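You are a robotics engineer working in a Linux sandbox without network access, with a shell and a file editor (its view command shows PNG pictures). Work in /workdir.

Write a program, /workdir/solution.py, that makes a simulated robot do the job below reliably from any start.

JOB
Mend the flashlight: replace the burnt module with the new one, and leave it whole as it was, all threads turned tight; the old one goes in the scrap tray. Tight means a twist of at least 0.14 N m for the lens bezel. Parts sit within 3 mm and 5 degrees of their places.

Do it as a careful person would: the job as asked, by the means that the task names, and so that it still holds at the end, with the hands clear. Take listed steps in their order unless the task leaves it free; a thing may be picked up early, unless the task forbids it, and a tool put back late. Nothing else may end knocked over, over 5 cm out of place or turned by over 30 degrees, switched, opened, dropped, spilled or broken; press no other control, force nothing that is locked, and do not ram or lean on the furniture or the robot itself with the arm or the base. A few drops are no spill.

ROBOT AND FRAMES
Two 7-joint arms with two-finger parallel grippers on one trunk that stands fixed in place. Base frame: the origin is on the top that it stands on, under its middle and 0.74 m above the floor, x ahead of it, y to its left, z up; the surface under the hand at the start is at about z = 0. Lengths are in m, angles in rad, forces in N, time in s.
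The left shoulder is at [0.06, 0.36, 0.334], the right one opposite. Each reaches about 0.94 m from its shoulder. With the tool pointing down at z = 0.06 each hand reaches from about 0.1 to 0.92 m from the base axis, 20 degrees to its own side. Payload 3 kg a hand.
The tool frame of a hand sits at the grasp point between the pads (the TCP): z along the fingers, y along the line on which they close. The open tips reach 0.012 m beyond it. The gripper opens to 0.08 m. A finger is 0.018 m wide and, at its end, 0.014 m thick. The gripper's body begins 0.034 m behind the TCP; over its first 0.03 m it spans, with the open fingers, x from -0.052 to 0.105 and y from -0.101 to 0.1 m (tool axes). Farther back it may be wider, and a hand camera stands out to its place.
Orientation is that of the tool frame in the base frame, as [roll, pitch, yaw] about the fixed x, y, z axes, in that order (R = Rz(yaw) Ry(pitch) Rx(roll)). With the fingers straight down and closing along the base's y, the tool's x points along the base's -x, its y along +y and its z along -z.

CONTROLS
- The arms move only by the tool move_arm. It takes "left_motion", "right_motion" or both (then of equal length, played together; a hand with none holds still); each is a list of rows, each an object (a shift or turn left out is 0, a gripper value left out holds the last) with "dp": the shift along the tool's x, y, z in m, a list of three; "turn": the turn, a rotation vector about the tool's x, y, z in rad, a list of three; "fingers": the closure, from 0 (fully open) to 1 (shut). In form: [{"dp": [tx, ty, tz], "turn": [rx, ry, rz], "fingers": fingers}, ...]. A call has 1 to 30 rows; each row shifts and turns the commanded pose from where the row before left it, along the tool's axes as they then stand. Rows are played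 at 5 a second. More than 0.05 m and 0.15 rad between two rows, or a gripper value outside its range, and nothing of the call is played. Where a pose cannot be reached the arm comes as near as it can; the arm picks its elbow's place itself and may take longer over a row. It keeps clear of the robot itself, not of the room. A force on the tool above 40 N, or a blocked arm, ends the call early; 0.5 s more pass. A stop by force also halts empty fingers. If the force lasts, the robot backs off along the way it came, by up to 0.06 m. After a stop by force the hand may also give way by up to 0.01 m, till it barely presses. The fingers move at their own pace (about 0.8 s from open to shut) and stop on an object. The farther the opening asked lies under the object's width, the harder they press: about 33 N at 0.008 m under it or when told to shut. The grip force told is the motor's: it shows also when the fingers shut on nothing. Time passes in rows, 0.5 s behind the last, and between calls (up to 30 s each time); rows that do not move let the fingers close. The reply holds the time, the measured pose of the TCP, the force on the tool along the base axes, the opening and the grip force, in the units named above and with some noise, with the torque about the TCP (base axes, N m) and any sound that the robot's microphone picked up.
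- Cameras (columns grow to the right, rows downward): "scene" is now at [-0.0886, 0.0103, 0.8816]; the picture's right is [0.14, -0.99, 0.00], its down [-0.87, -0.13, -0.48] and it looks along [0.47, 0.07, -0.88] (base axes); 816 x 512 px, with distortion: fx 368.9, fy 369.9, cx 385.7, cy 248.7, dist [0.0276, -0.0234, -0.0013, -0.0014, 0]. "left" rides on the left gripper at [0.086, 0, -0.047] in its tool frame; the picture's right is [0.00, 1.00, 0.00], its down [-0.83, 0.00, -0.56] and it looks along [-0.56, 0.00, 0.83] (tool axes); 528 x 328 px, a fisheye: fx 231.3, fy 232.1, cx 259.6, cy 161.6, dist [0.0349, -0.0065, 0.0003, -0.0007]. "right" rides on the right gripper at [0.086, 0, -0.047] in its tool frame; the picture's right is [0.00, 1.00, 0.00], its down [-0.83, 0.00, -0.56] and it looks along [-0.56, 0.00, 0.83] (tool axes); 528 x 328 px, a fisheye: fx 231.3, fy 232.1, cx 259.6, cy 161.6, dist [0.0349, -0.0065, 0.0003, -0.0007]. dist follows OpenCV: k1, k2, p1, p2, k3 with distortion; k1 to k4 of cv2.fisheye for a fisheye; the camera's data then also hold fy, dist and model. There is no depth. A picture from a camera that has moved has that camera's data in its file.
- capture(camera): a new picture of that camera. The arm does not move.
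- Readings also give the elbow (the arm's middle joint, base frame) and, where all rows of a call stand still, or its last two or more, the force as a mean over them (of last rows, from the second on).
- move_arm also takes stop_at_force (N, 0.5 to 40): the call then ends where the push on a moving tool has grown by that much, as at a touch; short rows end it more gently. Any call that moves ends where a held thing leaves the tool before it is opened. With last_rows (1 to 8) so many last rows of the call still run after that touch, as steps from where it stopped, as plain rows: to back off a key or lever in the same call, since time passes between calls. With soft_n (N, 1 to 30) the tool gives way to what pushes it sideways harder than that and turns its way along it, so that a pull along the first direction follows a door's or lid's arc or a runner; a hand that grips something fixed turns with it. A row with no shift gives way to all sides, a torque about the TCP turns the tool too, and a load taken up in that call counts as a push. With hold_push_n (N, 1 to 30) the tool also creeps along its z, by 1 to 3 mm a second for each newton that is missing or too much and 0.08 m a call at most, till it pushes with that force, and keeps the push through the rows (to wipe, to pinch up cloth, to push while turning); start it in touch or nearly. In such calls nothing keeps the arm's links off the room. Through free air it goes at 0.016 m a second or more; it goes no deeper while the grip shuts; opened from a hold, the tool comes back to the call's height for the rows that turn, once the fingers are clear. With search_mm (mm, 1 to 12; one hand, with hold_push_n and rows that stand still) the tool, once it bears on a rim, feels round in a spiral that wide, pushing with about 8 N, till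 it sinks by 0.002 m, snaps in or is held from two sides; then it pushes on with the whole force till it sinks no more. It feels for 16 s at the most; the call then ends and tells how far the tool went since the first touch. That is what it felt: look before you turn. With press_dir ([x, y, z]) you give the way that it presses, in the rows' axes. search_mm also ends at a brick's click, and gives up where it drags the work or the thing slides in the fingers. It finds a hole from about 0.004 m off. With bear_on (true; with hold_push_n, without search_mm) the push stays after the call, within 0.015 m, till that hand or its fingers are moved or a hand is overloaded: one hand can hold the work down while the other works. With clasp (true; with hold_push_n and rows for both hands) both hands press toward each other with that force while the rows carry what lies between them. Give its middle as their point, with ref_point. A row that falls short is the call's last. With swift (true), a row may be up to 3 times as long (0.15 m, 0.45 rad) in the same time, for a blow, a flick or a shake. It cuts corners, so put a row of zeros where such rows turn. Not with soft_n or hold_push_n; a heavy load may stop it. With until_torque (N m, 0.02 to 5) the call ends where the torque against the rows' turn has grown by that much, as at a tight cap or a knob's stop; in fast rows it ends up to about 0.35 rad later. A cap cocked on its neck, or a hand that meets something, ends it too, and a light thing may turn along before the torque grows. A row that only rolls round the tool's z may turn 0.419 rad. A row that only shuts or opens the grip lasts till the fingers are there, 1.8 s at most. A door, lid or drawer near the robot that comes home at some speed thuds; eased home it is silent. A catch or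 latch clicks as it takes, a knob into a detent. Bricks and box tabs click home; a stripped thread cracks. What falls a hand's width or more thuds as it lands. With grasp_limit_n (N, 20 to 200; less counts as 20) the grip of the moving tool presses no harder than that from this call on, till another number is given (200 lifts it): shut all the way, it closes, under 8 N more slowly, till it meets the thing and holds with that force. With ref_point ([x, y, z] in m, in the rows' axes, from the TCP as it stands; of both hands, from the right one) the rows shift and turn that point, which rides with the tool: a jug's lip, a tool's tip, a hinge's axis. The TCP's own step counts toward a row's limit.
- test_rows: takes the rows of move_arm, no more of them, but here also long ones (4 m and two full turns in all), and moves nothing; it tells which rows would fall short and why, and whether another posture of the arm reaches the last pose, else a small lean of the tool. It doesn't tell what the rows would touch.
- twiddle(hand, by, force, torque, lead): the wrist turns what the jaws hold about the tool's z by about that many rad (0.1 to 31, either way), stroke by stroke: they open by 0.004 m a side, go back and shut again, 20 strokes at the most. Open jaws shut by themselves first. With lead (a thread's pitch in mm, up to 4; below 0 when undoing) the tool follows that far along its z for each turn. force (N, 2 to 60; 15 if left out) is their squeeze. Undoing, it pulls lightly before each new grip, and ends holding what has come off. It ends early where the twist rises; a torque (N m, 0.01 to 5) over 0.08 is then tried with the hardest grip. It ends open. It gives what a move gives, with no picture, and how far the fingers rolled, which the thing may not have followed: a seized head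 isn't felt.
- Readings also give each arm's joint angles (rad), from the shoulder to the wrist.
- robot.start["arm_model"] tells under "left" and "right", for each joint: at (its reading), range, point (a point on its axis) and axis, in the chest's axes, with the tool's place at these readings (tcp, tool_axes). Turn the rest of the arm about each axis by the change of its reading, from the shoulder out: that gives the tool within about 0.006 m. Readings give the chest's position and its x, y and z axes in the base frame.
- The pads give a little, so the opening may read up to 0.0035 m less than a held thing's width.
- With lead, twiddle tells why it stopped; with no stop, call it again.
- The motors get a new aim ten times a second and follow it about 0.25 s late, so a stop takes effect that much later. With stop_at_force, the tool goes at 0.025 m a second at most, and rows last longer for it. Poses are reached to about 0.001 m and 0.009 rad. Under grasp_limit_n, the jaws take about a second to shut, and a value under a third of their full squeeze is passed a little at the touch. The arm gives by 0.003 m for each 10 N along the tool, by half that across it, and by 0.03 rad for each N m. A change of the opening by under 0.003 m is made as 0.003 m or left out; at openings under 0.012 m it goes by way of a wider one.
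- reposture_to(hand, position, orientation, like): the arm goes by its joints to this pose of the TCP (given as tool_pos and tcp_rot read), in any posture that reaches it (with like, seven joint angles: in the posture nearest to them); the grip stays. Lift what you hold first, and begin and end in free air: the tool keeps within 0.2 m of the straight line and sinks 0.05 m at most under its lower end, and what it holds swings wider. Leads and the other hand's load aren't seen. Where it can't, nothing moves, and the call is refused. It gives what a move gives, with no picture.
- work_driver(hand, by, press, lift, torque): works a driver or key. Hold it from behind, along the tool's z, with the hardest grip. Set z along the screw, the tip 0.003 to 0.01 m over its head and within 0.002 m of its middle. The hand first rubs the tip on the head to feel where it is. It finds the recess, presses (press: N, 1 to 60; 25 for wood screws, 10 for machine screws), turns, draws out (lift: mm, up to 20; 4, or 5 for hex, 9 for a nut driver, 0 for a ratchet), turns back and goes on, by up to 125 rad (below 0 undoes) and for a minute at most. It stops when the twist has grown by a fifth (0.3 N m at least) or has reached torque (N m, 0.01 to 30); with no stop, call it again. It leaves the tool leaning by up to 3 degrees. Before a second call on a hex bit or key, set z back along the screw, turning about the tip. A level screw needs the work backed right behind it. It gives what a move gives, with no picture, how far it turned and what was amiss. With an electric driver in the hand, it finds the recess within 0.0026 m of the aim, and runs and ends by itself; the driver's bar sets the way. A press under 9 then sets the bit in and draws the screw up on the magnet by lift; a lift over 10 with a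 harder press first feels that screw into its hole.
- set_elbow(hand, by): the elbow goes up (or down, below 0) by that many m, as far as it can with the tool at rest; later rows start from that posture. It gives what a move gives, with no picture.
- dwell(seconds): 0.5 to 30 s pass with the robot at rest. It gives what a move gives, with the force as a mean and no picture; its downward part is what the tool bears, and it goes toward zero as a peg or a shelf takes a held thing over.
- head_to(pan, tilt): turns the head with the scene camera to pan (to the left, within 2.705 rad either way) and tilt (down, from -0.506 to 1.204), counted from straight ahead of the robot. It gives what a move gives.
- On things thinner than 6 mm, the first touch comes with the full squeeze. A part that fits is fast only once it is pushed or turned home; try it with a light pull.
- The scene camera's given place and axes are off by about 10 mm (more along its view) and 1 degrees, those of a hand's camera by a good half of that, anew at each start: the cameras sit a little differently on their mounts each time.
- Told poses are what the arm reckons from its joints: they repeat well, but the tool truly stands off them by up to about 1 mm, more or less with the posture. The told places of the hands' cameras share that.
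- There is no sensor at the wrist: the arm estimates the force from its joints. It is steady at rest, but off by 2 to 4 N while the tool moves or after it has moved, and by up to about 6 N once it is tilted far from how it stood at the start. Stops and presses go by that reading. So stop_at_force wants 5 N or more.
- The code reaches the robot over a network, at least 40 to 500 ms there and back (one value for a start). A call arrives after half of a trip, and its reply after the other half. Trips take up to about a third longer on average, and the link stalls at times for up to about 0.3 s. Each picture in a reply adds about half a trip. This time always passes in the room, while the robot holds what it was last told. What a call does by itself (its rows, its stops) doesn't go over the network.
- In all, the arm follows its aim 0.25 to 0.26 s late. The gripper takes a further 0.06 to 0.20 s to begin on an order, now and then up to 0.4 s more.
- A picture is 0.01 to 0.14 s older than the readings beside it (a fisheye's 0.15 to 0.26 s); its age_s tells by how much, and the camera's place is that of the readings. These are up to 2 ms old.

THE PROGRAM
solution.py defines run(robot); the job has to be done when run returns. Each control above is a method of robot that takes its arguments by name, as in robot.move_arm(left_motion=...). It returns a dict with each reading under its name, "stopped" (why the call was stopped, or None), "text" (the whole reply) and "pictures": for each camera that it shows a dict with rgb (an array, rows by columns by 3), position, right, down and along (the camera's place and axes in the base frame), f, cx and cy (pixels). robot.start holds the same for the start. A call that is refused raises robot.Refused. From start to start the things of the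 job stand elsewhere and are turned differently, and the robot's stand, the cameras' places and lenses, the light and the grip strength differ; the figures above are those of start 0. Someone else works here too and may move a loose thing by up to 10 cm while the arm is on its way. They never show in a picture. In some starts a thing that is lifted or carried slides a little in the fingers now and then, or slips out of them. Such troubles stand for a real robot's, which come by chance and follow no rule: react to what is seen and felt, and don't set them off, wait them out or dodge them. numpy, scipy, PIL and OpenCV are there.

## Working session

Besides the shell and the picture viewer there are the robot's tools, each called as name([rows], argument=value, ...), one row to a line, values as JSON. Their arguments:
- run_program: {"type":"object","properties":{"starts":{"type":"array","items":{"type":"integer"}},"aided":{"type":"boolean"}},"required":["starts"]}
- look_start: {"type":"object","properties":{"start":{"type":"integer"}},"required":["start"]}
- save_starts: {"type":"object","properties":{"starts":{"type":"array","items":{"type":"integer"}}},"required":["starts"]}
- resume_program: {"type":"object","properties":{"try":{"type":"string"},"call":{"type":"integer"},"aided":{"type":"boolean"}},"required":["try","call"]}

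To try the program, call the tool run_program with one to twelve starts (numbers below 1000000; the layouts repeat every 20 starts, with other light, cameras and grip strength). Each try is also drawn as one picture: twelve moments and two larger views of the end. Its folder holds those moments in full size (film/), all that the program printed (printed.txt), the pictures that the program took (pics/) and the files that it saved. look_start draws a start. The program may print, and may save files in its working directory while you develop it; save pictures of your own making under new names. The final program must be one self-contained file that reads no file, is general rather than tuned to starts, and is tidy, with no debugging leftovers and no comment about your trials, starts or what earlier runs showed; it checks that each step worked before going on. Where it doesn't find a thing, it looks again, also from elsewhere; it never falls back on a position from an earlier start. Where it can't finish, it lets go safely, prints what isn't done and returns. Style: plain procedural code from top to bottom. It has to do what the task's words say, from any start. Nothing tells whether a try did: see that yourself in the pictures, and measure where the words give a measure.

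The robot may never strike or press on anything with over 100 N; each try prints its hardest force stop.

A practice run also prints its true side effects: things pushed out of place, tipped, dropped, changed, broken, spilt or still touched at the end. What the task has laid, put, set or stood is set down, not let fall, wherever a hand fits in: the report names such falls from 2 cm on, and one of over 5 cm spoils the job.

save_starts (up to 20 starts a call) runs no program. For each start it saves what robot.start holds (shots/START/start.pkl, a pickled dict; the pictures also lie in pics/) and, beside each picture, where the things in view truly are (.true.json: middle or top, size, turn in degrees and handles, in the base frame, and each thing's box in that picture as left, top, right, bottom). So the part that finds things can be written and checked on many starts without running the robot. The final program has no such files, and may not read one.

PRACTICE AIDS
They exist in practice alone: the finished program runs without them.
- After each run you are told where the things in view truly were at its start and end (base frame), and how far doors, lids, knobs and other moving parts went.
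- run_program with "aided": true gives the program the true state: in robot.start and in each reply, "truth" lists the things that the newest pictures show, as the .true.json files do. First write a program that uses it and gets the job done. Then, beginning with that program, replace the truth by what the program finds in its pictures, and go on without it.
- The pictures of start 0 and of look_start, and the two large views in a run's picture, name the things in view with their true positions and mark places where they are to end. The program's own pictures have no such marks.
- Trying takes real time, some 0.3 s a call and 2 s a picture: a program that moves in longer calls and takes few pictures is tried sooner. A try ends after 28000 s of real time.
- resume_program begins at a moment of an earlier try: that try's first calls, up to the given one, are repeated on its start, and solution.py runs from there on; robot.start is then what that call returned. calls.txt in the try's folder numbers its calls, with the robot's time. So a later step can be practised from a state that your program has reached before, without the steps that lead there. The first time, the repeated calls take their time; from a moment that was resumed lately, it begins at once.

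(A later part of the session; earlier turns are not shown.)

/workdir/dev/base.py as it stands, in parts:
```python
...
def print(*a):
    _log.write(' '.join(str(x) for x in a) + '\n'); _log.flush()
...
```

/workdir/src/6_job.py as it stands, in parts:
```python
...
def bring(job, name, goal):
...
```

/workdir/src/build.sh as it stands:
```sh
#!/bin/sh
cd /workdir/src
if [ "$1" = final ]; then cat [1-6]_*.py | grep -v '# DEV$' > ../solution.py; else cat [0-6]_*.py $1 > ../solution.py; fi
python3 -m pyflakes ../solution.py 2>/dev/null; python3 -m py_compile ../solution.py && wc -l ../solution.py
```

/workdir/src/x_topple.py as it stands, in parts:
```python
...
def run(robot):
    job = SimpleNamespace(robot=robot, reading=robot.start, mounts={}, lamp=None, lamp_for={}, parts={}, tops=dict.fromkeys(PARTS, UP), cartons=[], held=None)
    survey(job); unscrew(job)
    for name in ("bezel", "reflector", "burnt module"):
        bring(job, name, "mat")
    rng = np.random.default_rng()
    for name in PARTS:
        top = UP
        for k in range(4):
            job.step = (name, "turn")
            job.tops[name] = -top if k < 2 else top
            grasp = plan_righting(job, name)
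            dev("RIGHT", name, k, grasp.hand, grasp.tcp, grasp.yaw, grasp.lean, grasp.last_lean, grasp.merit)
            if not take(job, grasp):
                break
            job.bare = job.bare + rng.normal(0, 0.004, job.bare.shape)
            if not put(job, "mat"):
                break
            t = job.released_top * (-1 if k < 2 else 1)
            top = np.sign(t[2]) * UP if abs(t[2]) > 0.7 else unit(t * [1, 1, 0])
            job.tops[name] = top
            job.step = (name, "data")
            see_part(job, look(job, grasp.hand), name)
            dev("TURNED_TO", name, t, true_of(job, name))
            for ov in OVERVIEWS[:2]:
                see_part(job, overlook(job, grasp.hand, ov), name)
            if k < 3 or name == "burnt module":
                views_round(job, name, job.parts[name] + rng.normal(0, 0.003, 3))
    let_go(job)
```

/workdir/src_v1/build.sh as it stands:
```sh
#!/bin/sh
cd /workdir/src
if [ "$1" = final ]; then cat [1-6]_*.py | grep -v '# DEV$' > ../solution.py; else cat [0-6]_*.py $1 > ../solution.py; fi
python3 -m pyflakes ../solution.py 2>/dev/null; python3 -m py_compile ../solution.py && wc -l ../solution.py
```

View /workdir/runs/020_start8/film.png

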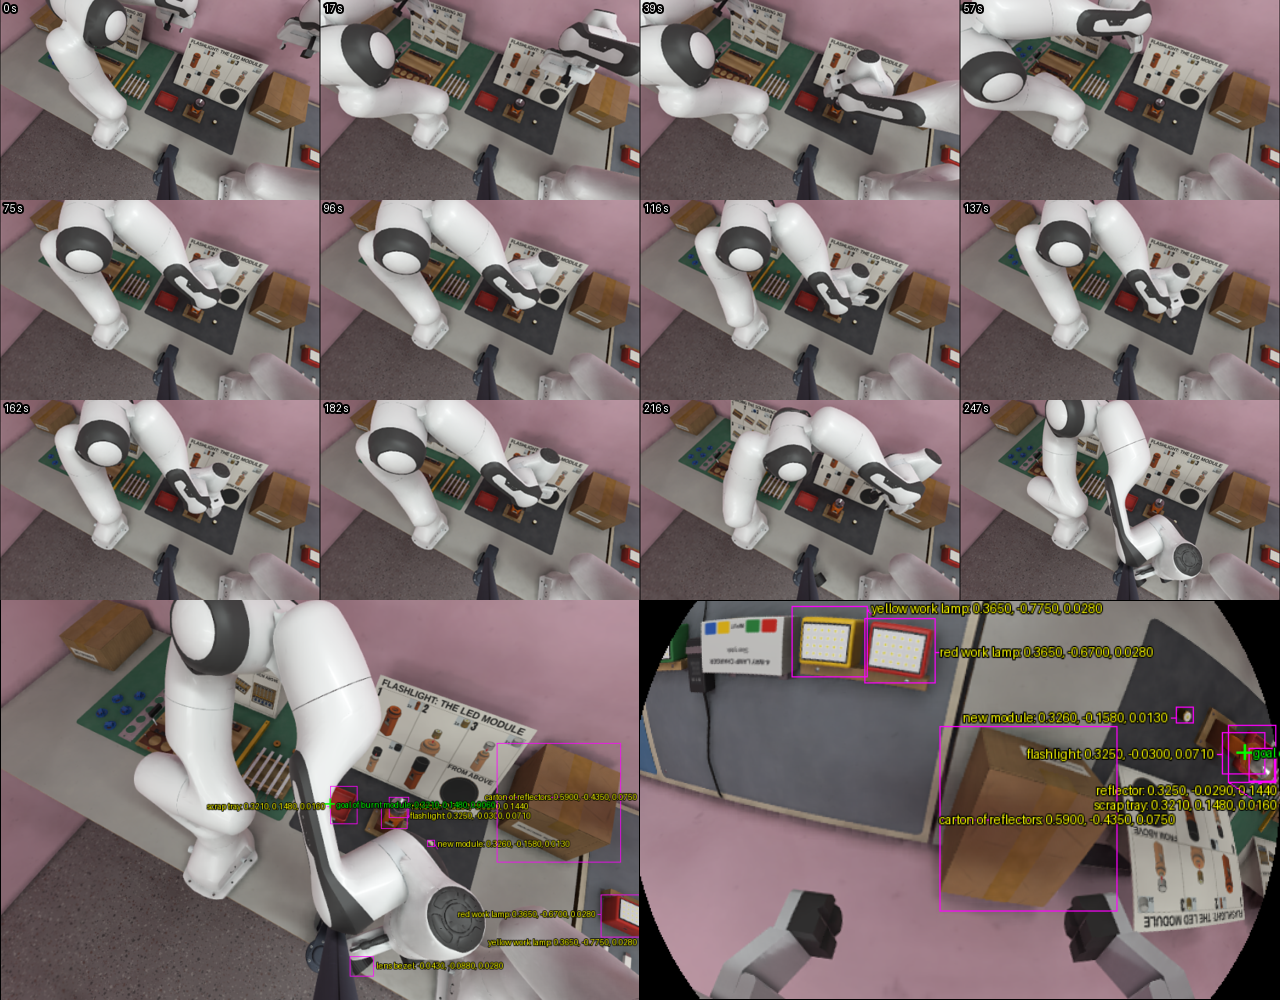

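```bash
cd /workdir/src && python3 - <<'EOF'
s=open('x_topple.py').read()
s=s.replace('''    for name in ("bezel", "reflector", "burnt module"):
        bring(job, name, "mat")
''','''    for name in ("bezel", "reflector", "burnt module"):
        try:
            bring(job, name, "mat")
        except Unfinished as e:
            print(e); return
''')
open('x_topple.py','w').write(s)
EOF
./build.sh x_topple.py
```

```text
972 ../solution.py
```

run_program(starts=[4,13], aided=true)

```text
start 4: the program ran to its end; ended at 529 s after 317 calls; force stops 2, the hardest at 50 N; side effects: lamp module burnt was dropped, not set down; picture: runs/021_start4/film.png
truly, at the start (base frame, m): new module middle [0.235, -0.133, 0.013], turned 133.0 degrees; reflector middle [0.325, -0.13, 0.144], turned -90.0 degrees; lens bezel middle [0.325, -0.13, 0.142], turned -90.0 degrees; burnt module middle [0.325, -0.13, 0.131], turned -90.0 degrees; scrap tray top [0.392, 0.034, 0.006], turned -102.0 degrees; flashlight leaflet middle [0.597, -0.146, 0.135], turned -97.0 degrees; flashlight middle [0.325, -0.13, 0.071], turned -90.0 degrees; carton of reflectors middle [0.59, -0.535, 0.075], turned -94.0 degrees; brass thumb nut middle [0.44, 0.24, 0.009], turned -90.0 degrees; scrap tray middle [0.392, 0.034, 0.016], turned -102.0 degrees; brass thumb nut middle [0.44, 0.315, 0.009], turned -90.0 degrees; short led strip middle [0.31, 0.212, 0.027], turned 180.0 degrees
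truly, at the end (base frame, m): new module middle [0.131, -0.002, 0.011], turned -48.0 degrees; reflector middle [0.267, -0.271, 0.016], turned -130.0 degrees; lens bezel middle [0.38, -0.309, 0.03], turned 109.0 degrees; burnt module middle [0.255, 0.048, 0.013], turned 132.0 degrees; scrap tray top [0.392, 0.034, 0.006], turned -102.0 degrees; carton of reflectors middle [0.59, -0.535, 0.075], turned -94.0 degrees; jig leaflet middle [0.634, 0.59, 0.135], turned -90.0 degrees; red work lamp middle [0.365, -0.77, 0.028], turned -90.0 degrees; pressure bar middle [0.365, 0.392, 0.009], turned 0.0 degrees

start 13: the program ran to its end; ended at 1142 s after 517 calls; force stops 2, the hardest at 47 N; side effects: none; picture: runs/021_start13/film.png
truly, at the start (base frame, m): new module middle [0.25, -0.028, 0.013], turned 96.0 degrees; reflector middle [0.325, -0.03, 0.144], turned -90.0 degrees; lens bezel middle [0.325, -0.03, 0.142], turned -90.0 degrees; scrap tray top [0.294, 0.122, 0.006], turned -107.0 degrees; carton of reflectors middle [0.59, -0.435, 0.075], turned -94.0 degrees; brass thumb nut middle [0.44, 0.34, 0.009], turned -90.0 degrees; brass thumb nut middle [0.44, 0.415, 0.009], turned -90.0 degrees; flashlight leaflet middle [0.588, -0.017, 0.135], turned -93.0 degrees; short led strip middle [0.309, 0.312, 0.027], turned 180.0 degrees; short led strip middle [0.309, 0.343, 0.027], turned 180.0 degrees; short led strip middle [0.309, 0.374, 0.027], turned 180.0 degrees; short led strip middle [0.309, 0.405, 0.027], turned 180.0 degrees; short led strip middle [0.309, 0.436, 0.027], turned 180.0 degrees; pressure bar middle [0.365, 0.492, 0.009], turned 0.0 degrees
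truly, at the end (base frame, m): new module middle [0.219, 0.007, 0.013], turned -51.0 degrees; reflector middle [0.404, -0.169, 0.016], turned -83.0 degrees; lens bezel middle [0.33, -0.238, 0.03], turned -15.0 degrees; burnt module middle [0.211, -0.205, 0.013], turned -10.0 degrees; scrap tray top [0.294, 0.122, 0.006], turned -107.0 degrees; red work lamp middle [0.365, -0.67, 0.028], turned -90.0 degrees; pressure bar middle [0.365, 0.492, 0.009], turned 0.0 degrees; jig leaflet middle [0.634, 0.69, 0.135], turned -90.0 degrees; carton of reflectors middle [0.59, -0.435, 0.075], turned -94.0 degrees; short led strip middle [0.309, 0.436, 0.027], turned 180.0 degrees; yellow work lamp middle [0.365, -0.775, 0.028], turned -90.0 degrees; short led strip middle [0.309, 0.405, 0.027], turned 180.0 degrees; brass thumb nut middle [0.44, 0.415, 0.009], turned -90.0 degrees; short led strip middle [0.309, 0.374, 0.027], turned 180.0 degrees
```

```bash
cd /workdir/runs; for r in 021_start4 021_start13; do echo "== $r"; sed -n '/RISEN/,$p' $r/log.txt | grep -E "^(RIGHT|PUT|DOWN|TURNED_TO|MISSED|LOST|AWAY|MOVED)|STOP stopped in row [0-9]+ \((left|right) hand\): (the force|the arm|the held|force)|NOTE" | grep -v "push on" | sed -e "s/np.float64//g" -e "s/'size'.*'yaw'/yaw/" -e "s/'foot_top.*//" | cut -c1-230; done
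```

```text
== 021_start4
PUT bezel mat [ 0.3751 -0.2911  0.03  ] ((4.363323129985824), 0.0) 0.0185
   mv l 183.2 [0.3751, -0.2905, 0.0298] F [1.4, 1.0, 0.9] Mz 0.0 w 0.0547 q [1.0, 1.0, 0.1, 1.4, -0.1, 0.8, -0.7] STOP stopped in row 14 (left hand): the force on the tool changed by as much as was asked; the  
DOWN bezel [0. 0.] -0.0002
PUT reflector mat [ 0.2651 -0.2711  0.02  ] ((3.6651914291880923), 0.0) 0.0294
   mv l 211.6 [0.2655, -0.2716, 0.02] F [0.5, 0.5, -0.7] Mz -0.1 w 0.0441 q [1.1, 0.8, 0.2, 1.7, -0.3, 0.6, -1.2] STOP stopped in row 14 (left hand): the force on the tool changed by as much as was asked; the  
DOWN reflector [0. 0.] -0.0
PUT burnt module mat [0.2651 0.0689 0.0255] ((4.537856055185257), 0.0) 0.0253
   mv l 238.0 [0.2657, 0.0689, 0.0252] F [0.9, -1.0, 0.1] Mz -0.08 w 0.0205 q [0.9, 0.3, 0.0, 2.8, -0.2, 0.0, -0.6] STOP stopped in row 13 (left hand): the force on the tool changed by as much as was asked; the  
DOWN burnt module [0. 0.] -0.0003
RIGHT bezel 0 left [ 0.3786 -0.2878  0.0302] 3.8397 -0.44 0.8 0.0526
PUT bezel mat [ 0.3797 -0.293   0.041 ] ((3.490658503988659), 0.8) 0.0033
   mv l 276.0 [0.3788, -0.2938, 0.041] F [1.6, 1.6, 0.6] Mz -0.09 w 0.0555 q [1.0, 1.1, 0.5, 1.2, -1.3, 1.3, -0.9] STOP stopped in row 14 (left hand): the force on the tool changed by as much as was asked; the  
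DOWN bezel [0. 0.] -0.0
TURNED_TO bezel [-0.8892 -0.326   0.321 ] {'name': 'lens bezel', 'centre': [0.38, -0.309, 0.03], yaw: 109.0, 'tilt': 90, 
   mv l 280.4 [0.3357, -0.3085, 0.1277] F [2.9, 2.1, -1.5] Mz -0.27 w 0.0794 q [1.0, 1.0, 0.6, 1.3, -1.3, 1.4, -0.9]  NOTE ['left hand out of reach, approached as far as the arm can: row 3 (row 3: the arm would meet the other arm;
   mv l 281.4 [0.3363, -0.3077, 0.1287] F [2.8, 1.4, -0.9] Mz -0.17 w 0.0794 q [1.0, 1.0, 0.6, 1.3, -1.3, 1.4, -0.9]  NOTE ['left hand out of reach, approached as far as the arm can: row 2 (row 2: the arm would meet the other arm;
   mv l 282.4 [0.3364, -0.3077, 0.1287] F [2.9, 1.4, -0.9] Mz -0.16 w 0.0794 q [1.0, 1.0, 0.6, 1.3, -1.3, 1.4, -0.9]  NOTE ['left hand out of reach, approached as far as the arm can: row 1 (row 1: the arm would meet the other arm;
   mv l 283.5 [0.3364, -0.3077, 0.1287] F [2.8, 1.5, -0.9] Mz -0.18 w 0.0794 q [1.0, 1.0, 0.6, 1.3, -1.3, 1.4, -0.9]  NOTE ['left hand out of reach, approached as far as the arm can: row 2 (row 2: the arm would meet the other arm;
   mv l 285.2 [0.3364, -0.3077, 0.1287] F [2.7, 1.5, -1.0] Mz -0.18 w 0.0794 q [1.0, 1.0, 0.6, 1.3, -1.3, 1.4, -0.9]  NOTE ['left hand out of reach, approached as far as the arm can: row 1 (row 1: the arm would meet the other arm;
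   mv l 286.1 [0.3364, -0.3077, 0.1287] F [2.8, 1.5, -1.1] Mz -0.17 w 0.0794 q [1.0, 1.0, 0.6, 1.3, -1.3, 1.4, -0.9]  NOTE ['left hand out of reach, approached as far as the arm can: row 1 (row 1: the arm would meet the other arm;
   mv l 286.9 [0.3364, -0.3077, 0.1287] F [2.8, 1.6, -1.0] Mz -0.18 w 0.0794 q [1.0, 1.0, 0.6, 1.3, -1.3, 1.4, -0.9]  NOTE ['left hand out of reach, approached as far as the arm can: row 1 (row 1: the arm would meet the other arm;
   mv l 287.7 [0.3364, -0.3077, 0.1287] F [2.7, 1.4, -1.0] Mz -0.18 w 0.0794 q [1.0, 1.0, 0.6, 1.3, -1.3, 1.4, -0.9]  NOTE ['left hand out of reach, approached as far as the arm can: row 1 (row 1: the arm would meet the other arm;
   mv l 288.5 [0.3364, -0.3077, 0.1287] F [2.8, 1.4, -1.3] Mz -0.17 w 0.0794 q [1.0, 1.0, 0.6, 1.3, -1.3, 1.4, -0.9]  NOTE ['left hand out of reach, approached as far as the arm can: row 1 (row 1: the arm would meet the other arm;
   mv r 295.6 [0.3848, -0.3083, 0.1967] F [0.1, 0.3, 0.2] Mz 0.01 w 0.0802 q [-0.2, -0.5, 0.4, 2.9, 0.3, 0.7, 1.0] STOP stopped in row 5 (left hand): the force on the tool passed its limit at 48 N (the readings NOTE ['right hand o
   mv l 296.8 [0.3348, -0.3017, 0.1161] F [1.3, 0.1, -23.7] Mz -0.35 w 0.0794 q [1.0, 1.0, 0.6, 1.3, -1.2, 1.4, -1.0]  NOTE ['left hand out of reach, approached as far as the arm can: row 2 (row 2: the arm would meet the other arm
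   mv l 297.6 [0.3356, -0.3011, 0.1169] F [1.1, -1.6, -25.7] Mz -0.34 w 0.0794 q [1.0, 1.0, 0.6, 1.3, -1.2, 1.5, -1.0]  NOTE ['left hand out of reach, approached as far as the arm can: row 1 (row 1: the arm would meet the other ar
   mv l 298.4 [0.3356, -0.301, 0.1169] F [1.2, -1.6, -25.3] Mz -0.31 w 0.0794 q [1.0, 1.0, 0.6, 1.3, -1.2, 1.5, -1.0]  NOTE ['left hand out of reach, approached as far as the arm can: row 1 (row 1: the arm would meet the other arm
   mv l 299.2 [0.3351, -0.3006, 0.1173] F [1.8, -2.7, -26.1] Mz -0.31 w 0.0794 q [1.0, 1.0, 0.6, 1.3, -1.2, 1.5, -1.0]  NOTE ['left hand out of reach, approached as far as the arm can: row 1 (row 1: the arm would meet the other ar
   mv l 300.1 [0.3352, -0.3006, 0.1172] F [2.0, -2.7, -26.2] Mz -0.3 w 0.0794 q [1.0, 1.0, 0.6, 1.3, -1.2, 1.5, -1.0]  NOTE ['left hand out of reach, approached as far as the arm can: row 1 (row 1: the arm would meet the other arm
   mv r 306.5 [0.3838, -0.3079, 0.1992] F [-1.2, 8.8, 29.4] Mz -0.32 w 0.0802 q [0.1, -0.5, 0.1, 2.9, 0.1, 0.7, -0.8]  NOTE ['right hand out of reach, approached as far as the arm can: row 3 (row 3: the arm would meet the other ar
   mv l 307.5 [0.3323, -0.2987, 0.1093] F [1.3, -9.1, -32.0] Mz -0.31 w 0.0794 q [1.0, 1.0, 0.6, 1.3, -1.2, 1.5, -1.0]  NOTE ['left hand out of reach, approached as far as the arm can: row 1 (row 1: the arm would meet the other ar
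   mv l 308.3 [0.3324, -0.2988, 0.1094] F [1.3, -9.3, -31.9] Mz -0.31 w 0.0794 q [1.0, 1.0, 0.6, 1.3, -1.2, 1.5, -1.0]  NOTE ['left hand out of reach, approached as far as the arm can: row 1 (row 1: the arm would meet the other ar
   mv l 309.1 [0.332, -0.299, 0.1095] F [1.4, -9.6, -32.2] Mz -0.41 w 0.0794 q [1.0, 1.0, 0.6, 1.3, -1.2, 1.5, -1.0]  NOTE ['left hand out of reach, approached as far as the arm can: row 1 (row 1: the arm would meet the other arm;
   mv l 309.9 [0.332, -0.299, 0.1095] F [1.6, -9.5, -32.1] Mz -0.41 w 0.0794 q [1.0, 1.0, 0.6, 1.3, -1.2, 1.5, -1.0]  NOTE ['left hand out of reach, approached as far as the arm can: row 1 (row 1: the arm would meet the other arm;
   mv l 310.8 [0.332, -0.299, 0.1095] F [1.5, -9.5, -32.3] Mz -0.41 w 0.0794 q [1.0, 1.0, 0.6, 1.3, -1.2, 1.5, -1.0]  NOTE ['left hand out of reach, approached as far as the arm can: row 1 (row 1: the arm would meet the other arm;
   mv r 314.4 [0.3801, -0.3014, 0.2195] F [1.3, 28.1, 1.8] Mz -1.55 w 0.0794 q [0.0, -0.5, 0.2, 2.9, 0.1, 0.7, -1.7] STOP stopped in row 11 (left hand): the force on the tool passed its limit at 50 N (the reading NOTE ['the right 
RIGHT bezel 1 right [ 0.3845 -0.3073  0.0364] 0.3514 0.65 -0.5 0.0496
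   mv r 315.9 [0.3813, -0.3001, 0.2209] F [-0.4, 3.6, 1.2] Mz -0.22 w 0.0802 q [0.1, -0.5, 0.2, 2.9, 0.1, 0.7, -1.7]  NOTE ['the right upper arm leant on something, up to 24 N']
   mv l 316.7 [0.3362, -0.3045, 0.1292] F [3.5, -1.9, -3.1] Mz 0.07 w 0.0794 q [1.1, 1.1, 0.5, 1.1, -1.2, 1.6, -1.1]  NOTE ['left hand out of reach, approached as far as the arm can: row 1 (row 1: the arm would meet the other arm;
   mv l 317.6 [0.3361, -0.3045, 0.1292] F [3.4, -1.9, -3.0] Mz 0.05 w 0.0794 q [1.0, 1.1, 0.5, 1.1, -1.2, 1.6, -1.1]  NOTE ['left hand out of reach, approached as far as the arm can: row 1 (row 1: the arm would meet the other arm;
   mv l 318.4 [0.3361, -0.3045, 0.1292] F [3.5, -1.8, -2.7] Mz 0.06 w 0.0794 q [1.0, 1.1, 0.5, 1.1, -1.2, 1.6, -1.1]  NOTE ['left hand out of reach, approached as far as the arm can: row 1 (row 1: the arm would meet the other arm;
   mv l 319.2 [0.336, -0.3038, 0.1293] F [3.5, -3.0, -2.4] Mz 0.02 w 0.0794 q [1.0, 1.1, 0.5, 1.1, -1.2, 1.6, -1.1]  NOTE ['left hand out of reach, approached as far as the arm can: row 1 (row 1: the arm would meet the other arm; 
   mv l 320.1 [0.3361, -0.3039, 0.1293] F [3.0, -3.2, -3.0] Mz 0.04 w 0.0794 q [1.0, 1.1, 0.5, 1.1, -1.2, 1.6, -1.1]  NOTE ['left hand out of reach, approached as far as the arm can: row 1 (row 1: the arm would meet the other arm;
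   mv r 320.8 [0.3815, -0.2998, 0.2212] F [-0.2, 1.0, -0.2] Mz -0.13 w 0.0802 q [0.1, -0.5, 0.2, 2.9, 0.1, 0.7, -1.7] STOP stopped in row 1 (left hand): the arm was blocked (forearm on the other arm); the commande NOTE ['the right
AWAY bezel [ 0.3815 -0.2998  0.2212] [ 0.4215 -0.2938  0.0881]
RIGHT reflector 0 left [ 0.2636 -0.271   0.0232] 0.0 -0.44 0.8 0.0465
   mv l 322.1 [0.3366, -0.3034, 0.1294] F [3.6, 0.8, -1.0] Mz 0.06 w 0.0676 q [1.1, 1.1, 0.5, 1.1, -1.2, 1.6, -1.1]  NOTE ['the right upper arm leant on something, up to 5 N']
   mv r 324.1 [0.3809, -0.2996, 0.3303] F [0.6, -0.8, -0.4] Mz -0.08 w 0.0802 q [0.1, -0.7, 0.1, 2.7, 0.1, 1.1, -1.7]  NOTE ['the right upper arm leant on something, up to 13 N']
   mv r 325.4 [0.3822, -0.3107, 0.3354] F [1.4, -1.7, 0.0] Mz -0.15 w 0.0802 q [0.1, -0.7, 0.1, 2.7, 0.1, 1.1, -1.6] STOP stopped in row 4 (left hand): the arm was blocked (arm near the other arm); the commanded  
   mv l 329.8 [0.3363, -0.3038, 0.1302] F [2.8, 1.3, 0.2] Mz 0.02 w 0.0676 q [1.1, 1.1, 0.5, 1.1, -1.2, 1.6, -1.1]  NOTE ['left hand out of reach, approached as far as the arm can: row 1 (row 1: the arm would meet the other arm; s
   mv l 330.8 [0.3363, -0.3038, 0.13] F [2.8, 1.4, 0.2] Mz 0.01 w 0.0676 q [1.1, 1.1, 0.5, 1.1, -1.2, 1.6, -1.1]  NOTE ['left hand out of reach, approached as far as the arm can: row 2 (row 2: the arm would meet the other arm; sho
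   mv l 331.6 [0.3363, -0.3038, 0.1304] F [2.7, 0.3, -1.0] Mz 0.06 w 0.0676 q [1.0, 1.1, 0.5, 1.1, -1.2, 1.6, -1.1]  NOTE ['left hand out of reach, approached as far as the arm can: row 1 (row 1: the arm would meet the other arm; 
   mv l 332.7 [0.3363, -0.3037, 0.13] F [2.5, 0.2, -1.2] Mz 0.07 w 0.0676 q [1.0, 1.1, 0.5, 1.1, -1.2, 1.6, -1.1]  NOTE ['left hand out of reach, approached as far as the arm can: row 2 (row 2: the arm would meet the other arm; sh
AWAY reflector [ 0.3517 -0.2959  0.1415] [ 0.2359 -0.271   0.082 ]
RIGHT burnt module 0 right [0.2672 0.0658 0.0202] 1.9199 -0.44 0.8 0.0444
PUT burnt module mat [0.2531 0.0843 0.0216] ((1.9198621771937625), 0.8) -0.0045
   mv r 380.1 [0.2534, 0.0838, 0.0211] F [-0.7, 0.5, -0.9] Mz 0.03 w 0.0209 q [1.3, 0.7, 0.0, 1.9, -0.4, 1.3, -0.3] STOP stopped in row 14 (right hand): the force on the tool changed by as much as was asked; the 
DOWN burnt module [0. 0.] -0.0005
TURNED_TO burnt module [-0.324   0.8896  0.322 ] {'name': 'burnt module', 'centre': [0.255, 0.083, 0.013], yaw: -160.0, 'tilt': 90, 
   mv r 384.1 [0.2352, 0.1359, 0.0749] F [-1.2, -0.2, -1.1] Mz 0.19 w 0.0437 q [1.3, 0.7, 0.0, 1.7, -0.4, 1.4, -0.3]  NOTE ['right hand out of reach, approached as far as the arm can: row 1 (row 1: the arm would meet the other arm
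   mv r 385.0 [0.2352, 0.1362, 0.0751] F [-1.1, -0.1, -1.1] Mz 0.17 w 0.0437 q [1.3, 0.7, 0.0, 1.7, -0.4, 1.4, -0.3]  NOTE ['right hand out of reach, approached as far as the arm can: row 1 (row 1: the arm would meet the other arm
   mv r 385.8 [0.2352, 0.1362, 0.0752] F [-1.1, -0.1, -1.1] Mz 0.16 w 0.0437 q [1.3, 0.7, 0.0, 1.7, -0.4, 1.4, -0.3]  NOTE ['right hand out of reach, approached as far as the arm can: row 1 (row 1: the arm would meet the other arm
   mv r 386.8 [0.2352, 0.1362, 0.0752] F [-1.1, -0.1, -1.2] Mz 0.18 w 0.0437 q [1.3, 0.7, 0.0, 1.7, -0.4, 1.4, -0.3]  NOTE ['right hand out of reach, approached as far as the arm can: row 1 (row 1: the arm would meet the other arm
   mv r 388.7 [0.2437, 0.118, 0.0873] F [0.0, -1.1, -0.5] Mz 0.04 w 0.0437 q [1.8, 0.7, -0.5, 1.8, -0.1, 1.4, -0.5]  NOTE ['right hand out of reach, approached as far as the arm can: row 3 (row 3: the arm would meet the other arm;
   mv r 390.9 [0.2437, 0.118, 0.0872] F [0.0, -1.1, -0.5] Mz 0.04 w 0.0798 q [1.8, 0.7, -0.5, 1.8, -0.1, 1.4, -0.5]  NOTE ['right hand out of reach, approached as far as the arm can: row 1 (row 1: the arm would meet the other arm;
   mv r 392.0 [0.2437, 0.118, 0.0872] F [0.0, -1.1, -0.5] Mz 0.02 w 0.0798 q [1.8, 0.7, -0.5, 1.8, -0.1, 1.4, -0.5]  NOTE ['right hand out of reach, approached as far as the arm can: row 2 (row 2: the arm would meet the other arm;
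   mv r 393.0 [0.2437, 0.118, 0.0872] F [0.1, -1.2, -0.5] Mz 0.05 w 0.0798 q [1.8, 0.7, -0.5, 1.8, -0.1, 1.4, -0.5]  NOTE ['right hand out of reach, approached as far as the arm can: row 2 (row 2: the arm would meet the other arm;
   mv r 394.0 [0.2437, 0.118, 0.0872] F [0.1, -1.1, -0.5] Mz 0.03 w 0.0798 q [1.8, 0.7, -0.5, 1.8, -0.1, 1.4, -0.5]  NOTE ['right hand out of reach, approached as far as the arm can: row 1 (row 1: the arm would meet the other arm;
   mv r 394.8 [0.2437, 0.118, 0.0872] F [0.1, -1.1, -0.5] Mz 0.01 w 0.0798 q [1.8, 0.7, -0.5, 1.8, -0.1, 1.4, -0.5]  NOTE ['right hand out of reach, approached as far as the arm can: row 1 (row 1: the arm would meet the other arm;
RIGHT burnt module 1 right [0.2558 0.0808 0.0206] 1.9201 -0.3 0.8 0.0563
PUT burnt module mat [0.2531 0.0843 0.0224] ((1.9198621771937625), 0.8) -0.0037
   mv r 439.0 [0.2524, 0.0846, 0.0217] F [-0.9, -0.3, 1.0] Mz 0.15 w 0.0205 q [1.4, 0.7, -0.1, 1.9, -0.4, 1.2, -0.4] STOP stopped in row 14 (right hand): the force on the tool changed by as much as was asked; the 
DOWN burnt module [0. 0.] -0.0007
TURNED_TO burnt module [-0.1571  0.4246 -0.8917] {'name': 'burnt module', 'centre': [0.253, 0.085, 0.013], yaw: 116.0, 'tilt': 180, 
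   mv r 442.9 [0.2343, 0.1361, 0.0757] F [0.8, -1.3, -1.5] Mz -0.12 w 0.0437 q [1.5, 0.7, -0.1, 1.7, -0.3, 1.4, -0.4]  NOTE ['right hand out of reach, approached as far as the arm can: row 1 (row 1: the arm would meet the other ar
   mv r 443.7 [0.2345, 0.1362, 0.0766] F [0.3, -1.5, -1.4] Mz 0.01 w 0.0437 q [1.5, 0.7, -0.1, 1.7, -0.3, 1.4, -0.4]  NOTE ['right hand out of reach, approached as far as the arm can: row 1 (row 1: the arm would meet the other arm
   mv r 444.5 [0.2345, 0.1361, 0.0765] F [0.3, -1.5, -1.4] Mz 0.02 w 0.0437 q [1.5, 0.7, -0.1, 1.7, -0.3, 1.4, -0.4]  NOTE ['right hand out of reach, approached as far as the arm can: row 1 (row 1: the arm would meet the other arm
   mv r 445.5 [0.2345, 0.1362, 0.0766] F [0.3, -1.5, -1.4] Mz -0.02 w 0.0437 q [1.5, 0.7, -0.1, 1.7, -0.3, 1.4, -0.4]  NOTE ['right hand out of reach, approached as far as the arm can: row 1 (row 1: the arm would meet the other ar
   mv r 447.6 [0.2431, 0.1186, 0.0886] F [0.0, -1.6, -0.7] Mz 0.11 w 0.0437 q [2.0, 0.8, -0.7, 1.8, 0.1, 1.4, -0.7]  NOTE ['right hand out of reach, approached as far as the arm can: row 3 (row 3: the arm would meet the other arm;
   mv r 449.8 [0.2432, 0.1186, 0.0885] F [0.0, -1.7, -0.7] Mz 0.1 w 0.0794 q [2.0, 0.8, -0.7, 1.8, 0.1, 1.4, -0.7]  NOTE ['right hand out of reach, approached as far as the arm can: row 1 (row 1: the arm would meet the other arm; 
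   mv r 450.9 [0.2432, 0.1186, 0.0885] F [0.0, -1.6, -0.8] Mz 0.1 w 0.0794 q [2.0, 0.8, -0.7, 1.8, 0.1, 1.4, -0.7]  NOTE ['right hand out of reach, approached as far as the arm can: row 2 (row 2: the arm would meet the other arm; 
   mv r 451.9 [0.2432, 0.1186, 0.0885] F [0.0, -1.7, -0.8] Mz 0.11 w 0.0794 q [2.0, 0.8, -0.7, 1.8, 0.1, 1.4, -0.7]  NOTE ['right hand out of reach, approached as far as the arm can: row 2 (row 2: the arm would meet the other arm;
   mv r 452.9 [0.2431, 0.1186, 0.0885] F [0.0, -1.6, -0.8] Mz 0.1 w 0.0794 q [2.0, 0.8, -0.7, 1.8, 0.1, 1.4, -0.7]  NOTE ['right hand out of reach, approached as far as the arm can: row 1 (row 1: the arm would meet the other arm; 
   mv r 453.7 [0.2432, 0.1186, 0.0885] F [0.0, -1.7, -0.8] Mz 0.1 w 0.0794 q [2.0, 0.8, -0.7, 1.8, 0.1, 1.4, -0.7]  NOTE ['right hand out of reach, approached as far as the arm can: row 1 (row 1: the arm would meet the other arm; 
RIGHT burnt module 2 right [0.2542 0.0818 0.0202] 1.9199 -0.44 0.8 0.0447
PUT burnt module mat [0.2531 0.0843 0.0216] ((1.9198621771937625), 0.8) -0.0045
   mv r 485.2 [0.2651, 0.051, 0.2184] F [1.0, -1.4, -0.6] Mz -0.1 w 0.0 q [2.0, -0.3, -0.9, 2.7, 0.4, 0.4, -1.2] STOP stopped in row 8 (right hand): the held thing left the tool; the commanded pose is now the NOTE ['heard: thud']
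LOST burnt module [0.2651 0.051  0.2184]
RIGHT new module 0 left [ 0.2328 -0.1304  0.0202] 5.4105 -0.44 0.8 0.0444
PUT new module mat [ 0.4314 -0.1355  0.0216] ((4.014257279586958), 0.8) -0.0361
   mv l 517.8 [0.2402, -0.1101, 0.2249] F [0.7, 2.1, -0.3] Mz -0.35 w 0.0 q [0.2, -0.1, 1.0, 2.5, 0.1, 0.4, 0.1] STOP stopped in row 4 (left hand): the held thing left the tool; the commanded pose is now the  NOTE ['heard: thud']
LOST new module [ 0.2402 -0.1101  0.2249]
== 021_start13
PUT bezel mat [ 0.3748 -0.1896  0.03  ] ((4.363323129985824), 0.0) 0.0267
   mv l 194.6 [0.375, -0.1899, 0.029] F [1.3, 0.1, 2.7] Mz 0.02 w 0.0559 q [0.9, 0.7, 0.1, 1.9, -0.1, 0.6, -0.8] STOP stopped in row 14 (left hand): the force on the tool changed by as much as was asked; the  
DOWN bezel [0. 0.] -0.001
PUT reflector mat [ 0.2648 -0.1696  0.02  ] ((3.6651914291880923), 0.0) 0.0294
   mv l 225.4 [0.2648, -0.1697, 0.0197] F [2.2, -1.1, 1.2] Mz 0.05 w 0.0432 q [1.0, 0.6, 0.2, 2.1, -0.2, 0.4, -1.3] STOP stopped in row 14 (left hand): the force on the tool changed by as much as was asked; the  
DOWN reflector [0. 0.] -0.0003
PUT burnt module mat [0.4248 0.0804 0.0255] ((0.0), 0.0) 0.0286
   mv l 256.6 [0.4245, 0.0799, 0.0256] F [1.2, -0.3, 1.3] Mz 0.08 w 0.0208 q [0.6, 0.4, 0.0, 2.5, -0.1, 0.2, 0.7] STOP stopped in row 14 (left hand): the force on the tool changed by as much as was asked; the  
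DOWN burnt module [0. 0.] 0.0001
RIGHT bezel 0 left [ 0.3752 -0.1868  0.0302] 4.3633 -0.44 0.8 0.0536
PUT bezel mat [ 0.3799 -0.1925  0.041 ] ((3.6651914291880923), 0.8) 0.0132
   mv l 295.8 [0.3798, -0.193, 0.0413] F [1.1, 0.6, 2.8] Mz -0.1 w 0.0559 q [1.2, 0.8, 0.1, 1.7, -1.0, 1.1, -0.7] STOP stopped in row 14 (left hand): the force on the tool changed by as much as was asked; the  
DOWN bezel [0. 0.] 0.0003
TURNED_TO bezel [-0.8176 -0.4741  0.3267] {'name': 'lens bezel', 'centre': [0.371, -0.189, 0.03], yaw: 120.0, 'tilt': 90, 
   mv l 300.7 [0.3401, -0.2158, 0.1111] F [0.6, 0.4, 1.6] Mz -0.11 w 0.0798 q [1.2, 0.7, 0.1, 1.7, -0.9, 1.2, -0.8]  NOTE ['left hand out of reach, approached as far as the arm can: row 3 (row 3: the arm would meet the other arm; 
RIGHT bezel 1 left [ 0.373  -0.1878  0.0376] 3.6671 -0.3 0.8 0.0588
MISSED bezel [ 0.373  -0.188   0.0374] 0.0
RIGHT reflector 0 left [ 0.2606 -0.1694  0.0232] 6.1087 -0.44 0.8 0.0468
PUT reflector mat [ 0.3994 -0.1616  0.0329] ((3.490658503988659), 0.8) -0.0139
   mv l 408.6 [0.3996, -0.162, 0.0345] F [1.2, -2.6, 4.4] Mz 0.27 w 0.0437 q [1.1, 0.8, 0.0, 1.8, -1.2, 0.9, -0.7] STOP stopped in row 13 (left hand): the force on the tool changed by as much as was asked; the  
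DOWN reflector [0. 0.] 0.0016
TURNED_TO reflector [-0.8899 -0.3214  0.3239] {'name': 'reflector', 'centre': [0.392, -0.155, 0.024], yaw: 110.0, 'tilt': 90, 
   mv l 414.1 [0.356, -0.1778, 0.158] F [0.2, 0.9, 1.5] Mz -0.07 w 0.0676 q [1.1, 0.5, 0.1, 1.9, -1.0, 1.1, -0.9]  NOTE ['left hand out of reach, approached as far as the arm can: row 5 (row 5: the arm would meet the other arm; sh
RIGHT reflector 1 right [ 0.3966 -0.1534  0.0304] 0.3466 0.65 -0.5 0.0402
PUT reflector mat [ 0.4042 -0.1634  0.0308] ((1.3962634015954636), -0.5) -0.0069
   mv r 497.6 [0.404, -0.1635, 0.0316] F [-0.2, -1.5, -1.1] Mz 0.02 w 0.0432 q [0.5, 0.3, 0.0, 2.6, 1.9, 0.4, -2.7] STOP stopped in row 13 (right hand): the force on the tool changed by as much as was asked; the 
DOWN reflector [0. 0.] 0.0008
TURNED_TO reflector [-0.0737 -0.4027 -0.9124] {'name': 'reflector', 'centre': [0.403, -0.169, 0.016], yaw: -173.0, 'tilt': 180, 
RIGHT reflector 2 left [ 0.3996 -0.1696  0.0232] 0.1745 -0.44 0.8 0.0436
PUT reflector mat [ 0.3994 -0.1616  0.0329] ((3.490658503988659), 0.8) -0.0139
   mv l 588.7 [0.3987, -0.1625, 0.0339] F [0.7, -0.6, 2.7] Mz 0.05 w 0.0437 q [1.7, 0.9, -0.6, 1.9, -0.7, 0.6, -1.0] STOP stopped in row 13 (left hand): the force on the tool changed by as much as was asked; the  
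DOWN reflector [0. 0.] 0.001
TURNED_TO reflector [ 0.8886  0.318  -0.3305] {'name': 'reflector', 'centre': [0.397, -0.169, 0.024], yaw: -71.0, 'tilt': 90, 
   mv l 593.8 [0.3555, -0.1777, 0.1441] F [2.4, 0.9, 1.7] Mz -0.08 w 0.0676 q [1.8, 0.6, -0.6, 2.0, -0.7, 0.8, -1.0]  NOTE ['left hand out of reach, approached as far as the arm can: row 4 (row 4: the arm would meet the other arm;
RIGHT reflector 3 right [ 0.4016 -0.1674  0.0304] 0.3436 0.65 -0.5 0.0352
PUT reflector mat [ 0.4042 -0.1634  0.0308] ((1.3962634015954636), -0.5) -0.0069
   mv r 677.5 [0.4042, -0.1632, 0.0311] F [0.8, -2.6, 1.0] Mz 0.06 w 0.0432 q [0.5, 0.3, 0.1, 2.6, 1.8, 0.4, -2.7] STOP stopped in row 13 (right hand): the force on the tool changed by as much as was asked; the 
DOWN reflector [0. 0.] 0.0003
TURNED_TO reflector [0.0727 0.4029 0.9124] {'name': 'reflector', 'centre': [0.404, -0.169, 0.016], yaw: -83.0, 'tilt': 0, 
RIGHT burnt module 0 left [0.4228 0.0832 0.0202] 5.0615 -0.44 0.8 0.0426
PUT burnt module mat [0.4194 0.0784 0.0216] ((3.490658503988659), 0.8) -0.0276
   mv l 726.1 [0.4195, 0.0774, 0.0717] F [1.7, -0.2, 2.9] Mz -0.05 w 0.0211 q [2.7, -0.9, -1.9, 2.5, -2.0, 1.4, -0.6] STOP stopped in row 9 (left hand): the force on the tool passed its limit at 40 N (the readings 
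PUT burnt module mat [ 0.2594 -0.1616  0.0216] ((3.490658503988659), 0.8) -0.0053
   mv l 732.3 [0.2842, -0.1236, 0.225] F [0.9, -0.2, 1.3] Mz -0.07 w 0.0211 q [2.2, 0.3, -0.9, 2.2, -0.7, 1.0, -1.0]  NOTE ['left hand out of reach, approached as far as the arm can: row 9 (row 9: the arm would meet the other arm;
   mv l 733.2 [0.2845, -0.1231, 0.2251] F [1.1, -0.1, 1.4] Mz -0.07 w 0.0211 q [2.2, 0.3, -0.9, 2.2, -0.7, 1.0, -1.0]  NOTE ['left hand out of reach, approached as far as the arm can: row 1 (row 1: the arm would meet the other arm
PUT burnt module mat [0.422  0.1454 0.0216] ((4.1887902047863905), 0.8) -0.0168
   mv l 744.1 [0.4219, 0.1451, 0.0215] F [0.3, -0.4, 2.5] Mz 0.11 w 0.0211 q [1.7, 0.7, -0.8, 2.5, -0.5, 0.5, -0.7] STOP stopped in row 13 (left hand): the force on the tool changed by as much as was asked; the  
DOWN burnt module [0. 0.] -0.0001
TURNED_TO burnt module [-0.4745 -0.8185  0.3238] {'name': 'burnt module', 'centre': [0.423, 0.147, 0.013], yaw: -30.0, 'tilt': 90, 
RIGHT burnt module 1 left [0.4242 0.149  0.0206] 4.1871 -0.3 0.8 0.0369
PUT burnt module mat [ 0.4238 -0.0353  0.0224] ((4.537856055185257), 0.8) -0.0332
   mv l 822.7 [0.4224, -0.0427, 0.0955] F [0.4, -1.9, 2.3] Mz 0.19 w 0.0208 q [1.6, 0.9, -0.8, 1.7, 0.1, 1.4, -0.9] STOP stopped in row 9 (left hand): the force on the tool passed its limit at 47 N (the readings 
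PUT burnt module mat [0.422  0.1454 0.0224] ((4.1887902047863905), 0.8) -0.016
   mv l 835.3 [0.4221, 0.144, 0.0224] F [2.5, -2.5, 2.0] Mz 0.15 w 0.0208 q [1.7, 0.7, -0.8, 2.5, -0.4, 0.5, -0.8] STOP stopped in row 14 (left hand): the force on the tool changed by as much as was asked; the  
DOWN burnt module [0. 0.] 0.0
TURNED_TO burnt module [-0.231  -0.3914 -0.8908] {'name': 'burnt module', 'centre': [0.422, 0.144, 0.013], yaw: -15.0, 'tilt': 180, 
RIGHT burnt module 2 right [0.4214 0.1406 0.0202] 1.3963 -0.44 0.8 0.0415
PUT burnt module mat [0.4192 0.1514 0.0216] ((2.9670597283903604), 0.8) -0.0176
   mv r 927.3 [0.4194, 0.1511, 0.0349] F [2.7, -2.2, 1.7] Mz 0.06 w 0.0208 q [0.8, 0.7, 0.3, 1.9, -1.5, 0.9, -0.7] STOP stopped in row 10 (right hand): the force on the tool changed by as much as was asked; the 
DOWN burnt module [0. 0.] 0.0133
PUT burnt module mat [ 0.3405 -0.1486  0.0216] ((0.17453292519943295), 0.8) -0.0278
   mv r 947.5 [0.3412, -0.1487, 0.0356] F [2.7, -2.5, -1.0] Mz -0.37 w 0.0208 q [0.4, 0.5, 0.1, 2.3, 0.2, 1.1, 0.2] STOP stopped in row 9 (right hand): the force on the tool changed by as much as was asked; the  
DOWN burnt module [0. 0.] 0.014
PUT burnt module mat [ 0.2158 -0.204   0.0216] ((1.3962634015954636), 0.8) -0.0155
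   mv r 965.0 [0.216, -0.2038, 0.021] F [1.2, -2.7, -0.6] Mz -0.23 w 0.0211 q [0.6, 0.4, 0.3, 2.7, -0.5, 0.9, 0.1] STOP stopped in row 13 (right hand): the force on the tool changed by as much as was asked; the 
DOWN burnt module [0. 0.] -0.0006
TURNED_TO burnt module [-0.1628 -0.9336 -0.3191] {'name': 'burnt module', 'centre': [0.211, -0.205, 0.013], yaw: -10.0, 'tilt': 90, 
RIGHT burnt module 3 left [ 0.2102 -0.2098  0.0194] -1.7434 0.65 -0.5 0.0295
   mv l 1028.1 [0.2057, -0.2353, 0.2245] F [0.8, 0.8, 0.1] Mz 0.04 w 0.0437 q [1.6, 0.6, -0.3, 1.4, 0.2, 1.6, -0.0]  NOTE ['left hand out of reach, approached as far as the arm can: row 16 (row 16: the arm would meet the other arm
   mv l 1029.0 [0.2057, -0.2353, 0.2246] F [0.9, 0.7, 0.1] Mz 0.03 w 0.0437 q [1.6, 0.6, -0.3, 1.4, 0.2, 1.6, -0.0]  NOTE ['left hand out of reach, approached as far as the arm can: row 1 (row 1: the arm would meet the other arm; 
AWAY burnt module [ 0.2057 -0.2353  0.2246] [ 0.2034 -0.2485  0.0711]
RIGHT new module 0 left [ 0.2468 -0.0292  0.0202] 0.3491 -0.44 0.8 0.0429
PUT new module mat [0.2204 0.0067 0.0216] ((3.839724354387525), 0.8) -0.005
   mv l 1065.4 [0.2201, 0.0067, 0.024] F [0.6, 0.3, 1.8] Mz 0.12 w 0.0211 q [0.8, 0.6, 0.6, 2.4, -1.1, 1.2, -0.1] STOP stopped in row 13 (left hand): the force on the tool changed by as much as was asked; the  
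DOWN new module [0. 0.] 0.0024
TURNED_TO new module [-0.7297 -0.6022  0.3238] {'name': 'new module', 'centre': [0.219, 0.007, 0.013], yaw: -51.0, 'tilt': 90, 
RIGHT new module 1 right [0.2208 0.0085 0.0206] 3.8316 -0.3 0.8 0.0243
AWAY new module [0.2391 0.0232 0.0954] [0.2356 0.0207 0.0827]
```

```bash
cd /workdir && ls && cat build.sh && wc -l src/*.py && cat src/0_dev.py src/1_head.py src/2_motion.py
```

```text
__pycache__
dev
my
pics
runs
shots
solution.py
src
src_v1
start0cat: build.sh: No such file or directory
```

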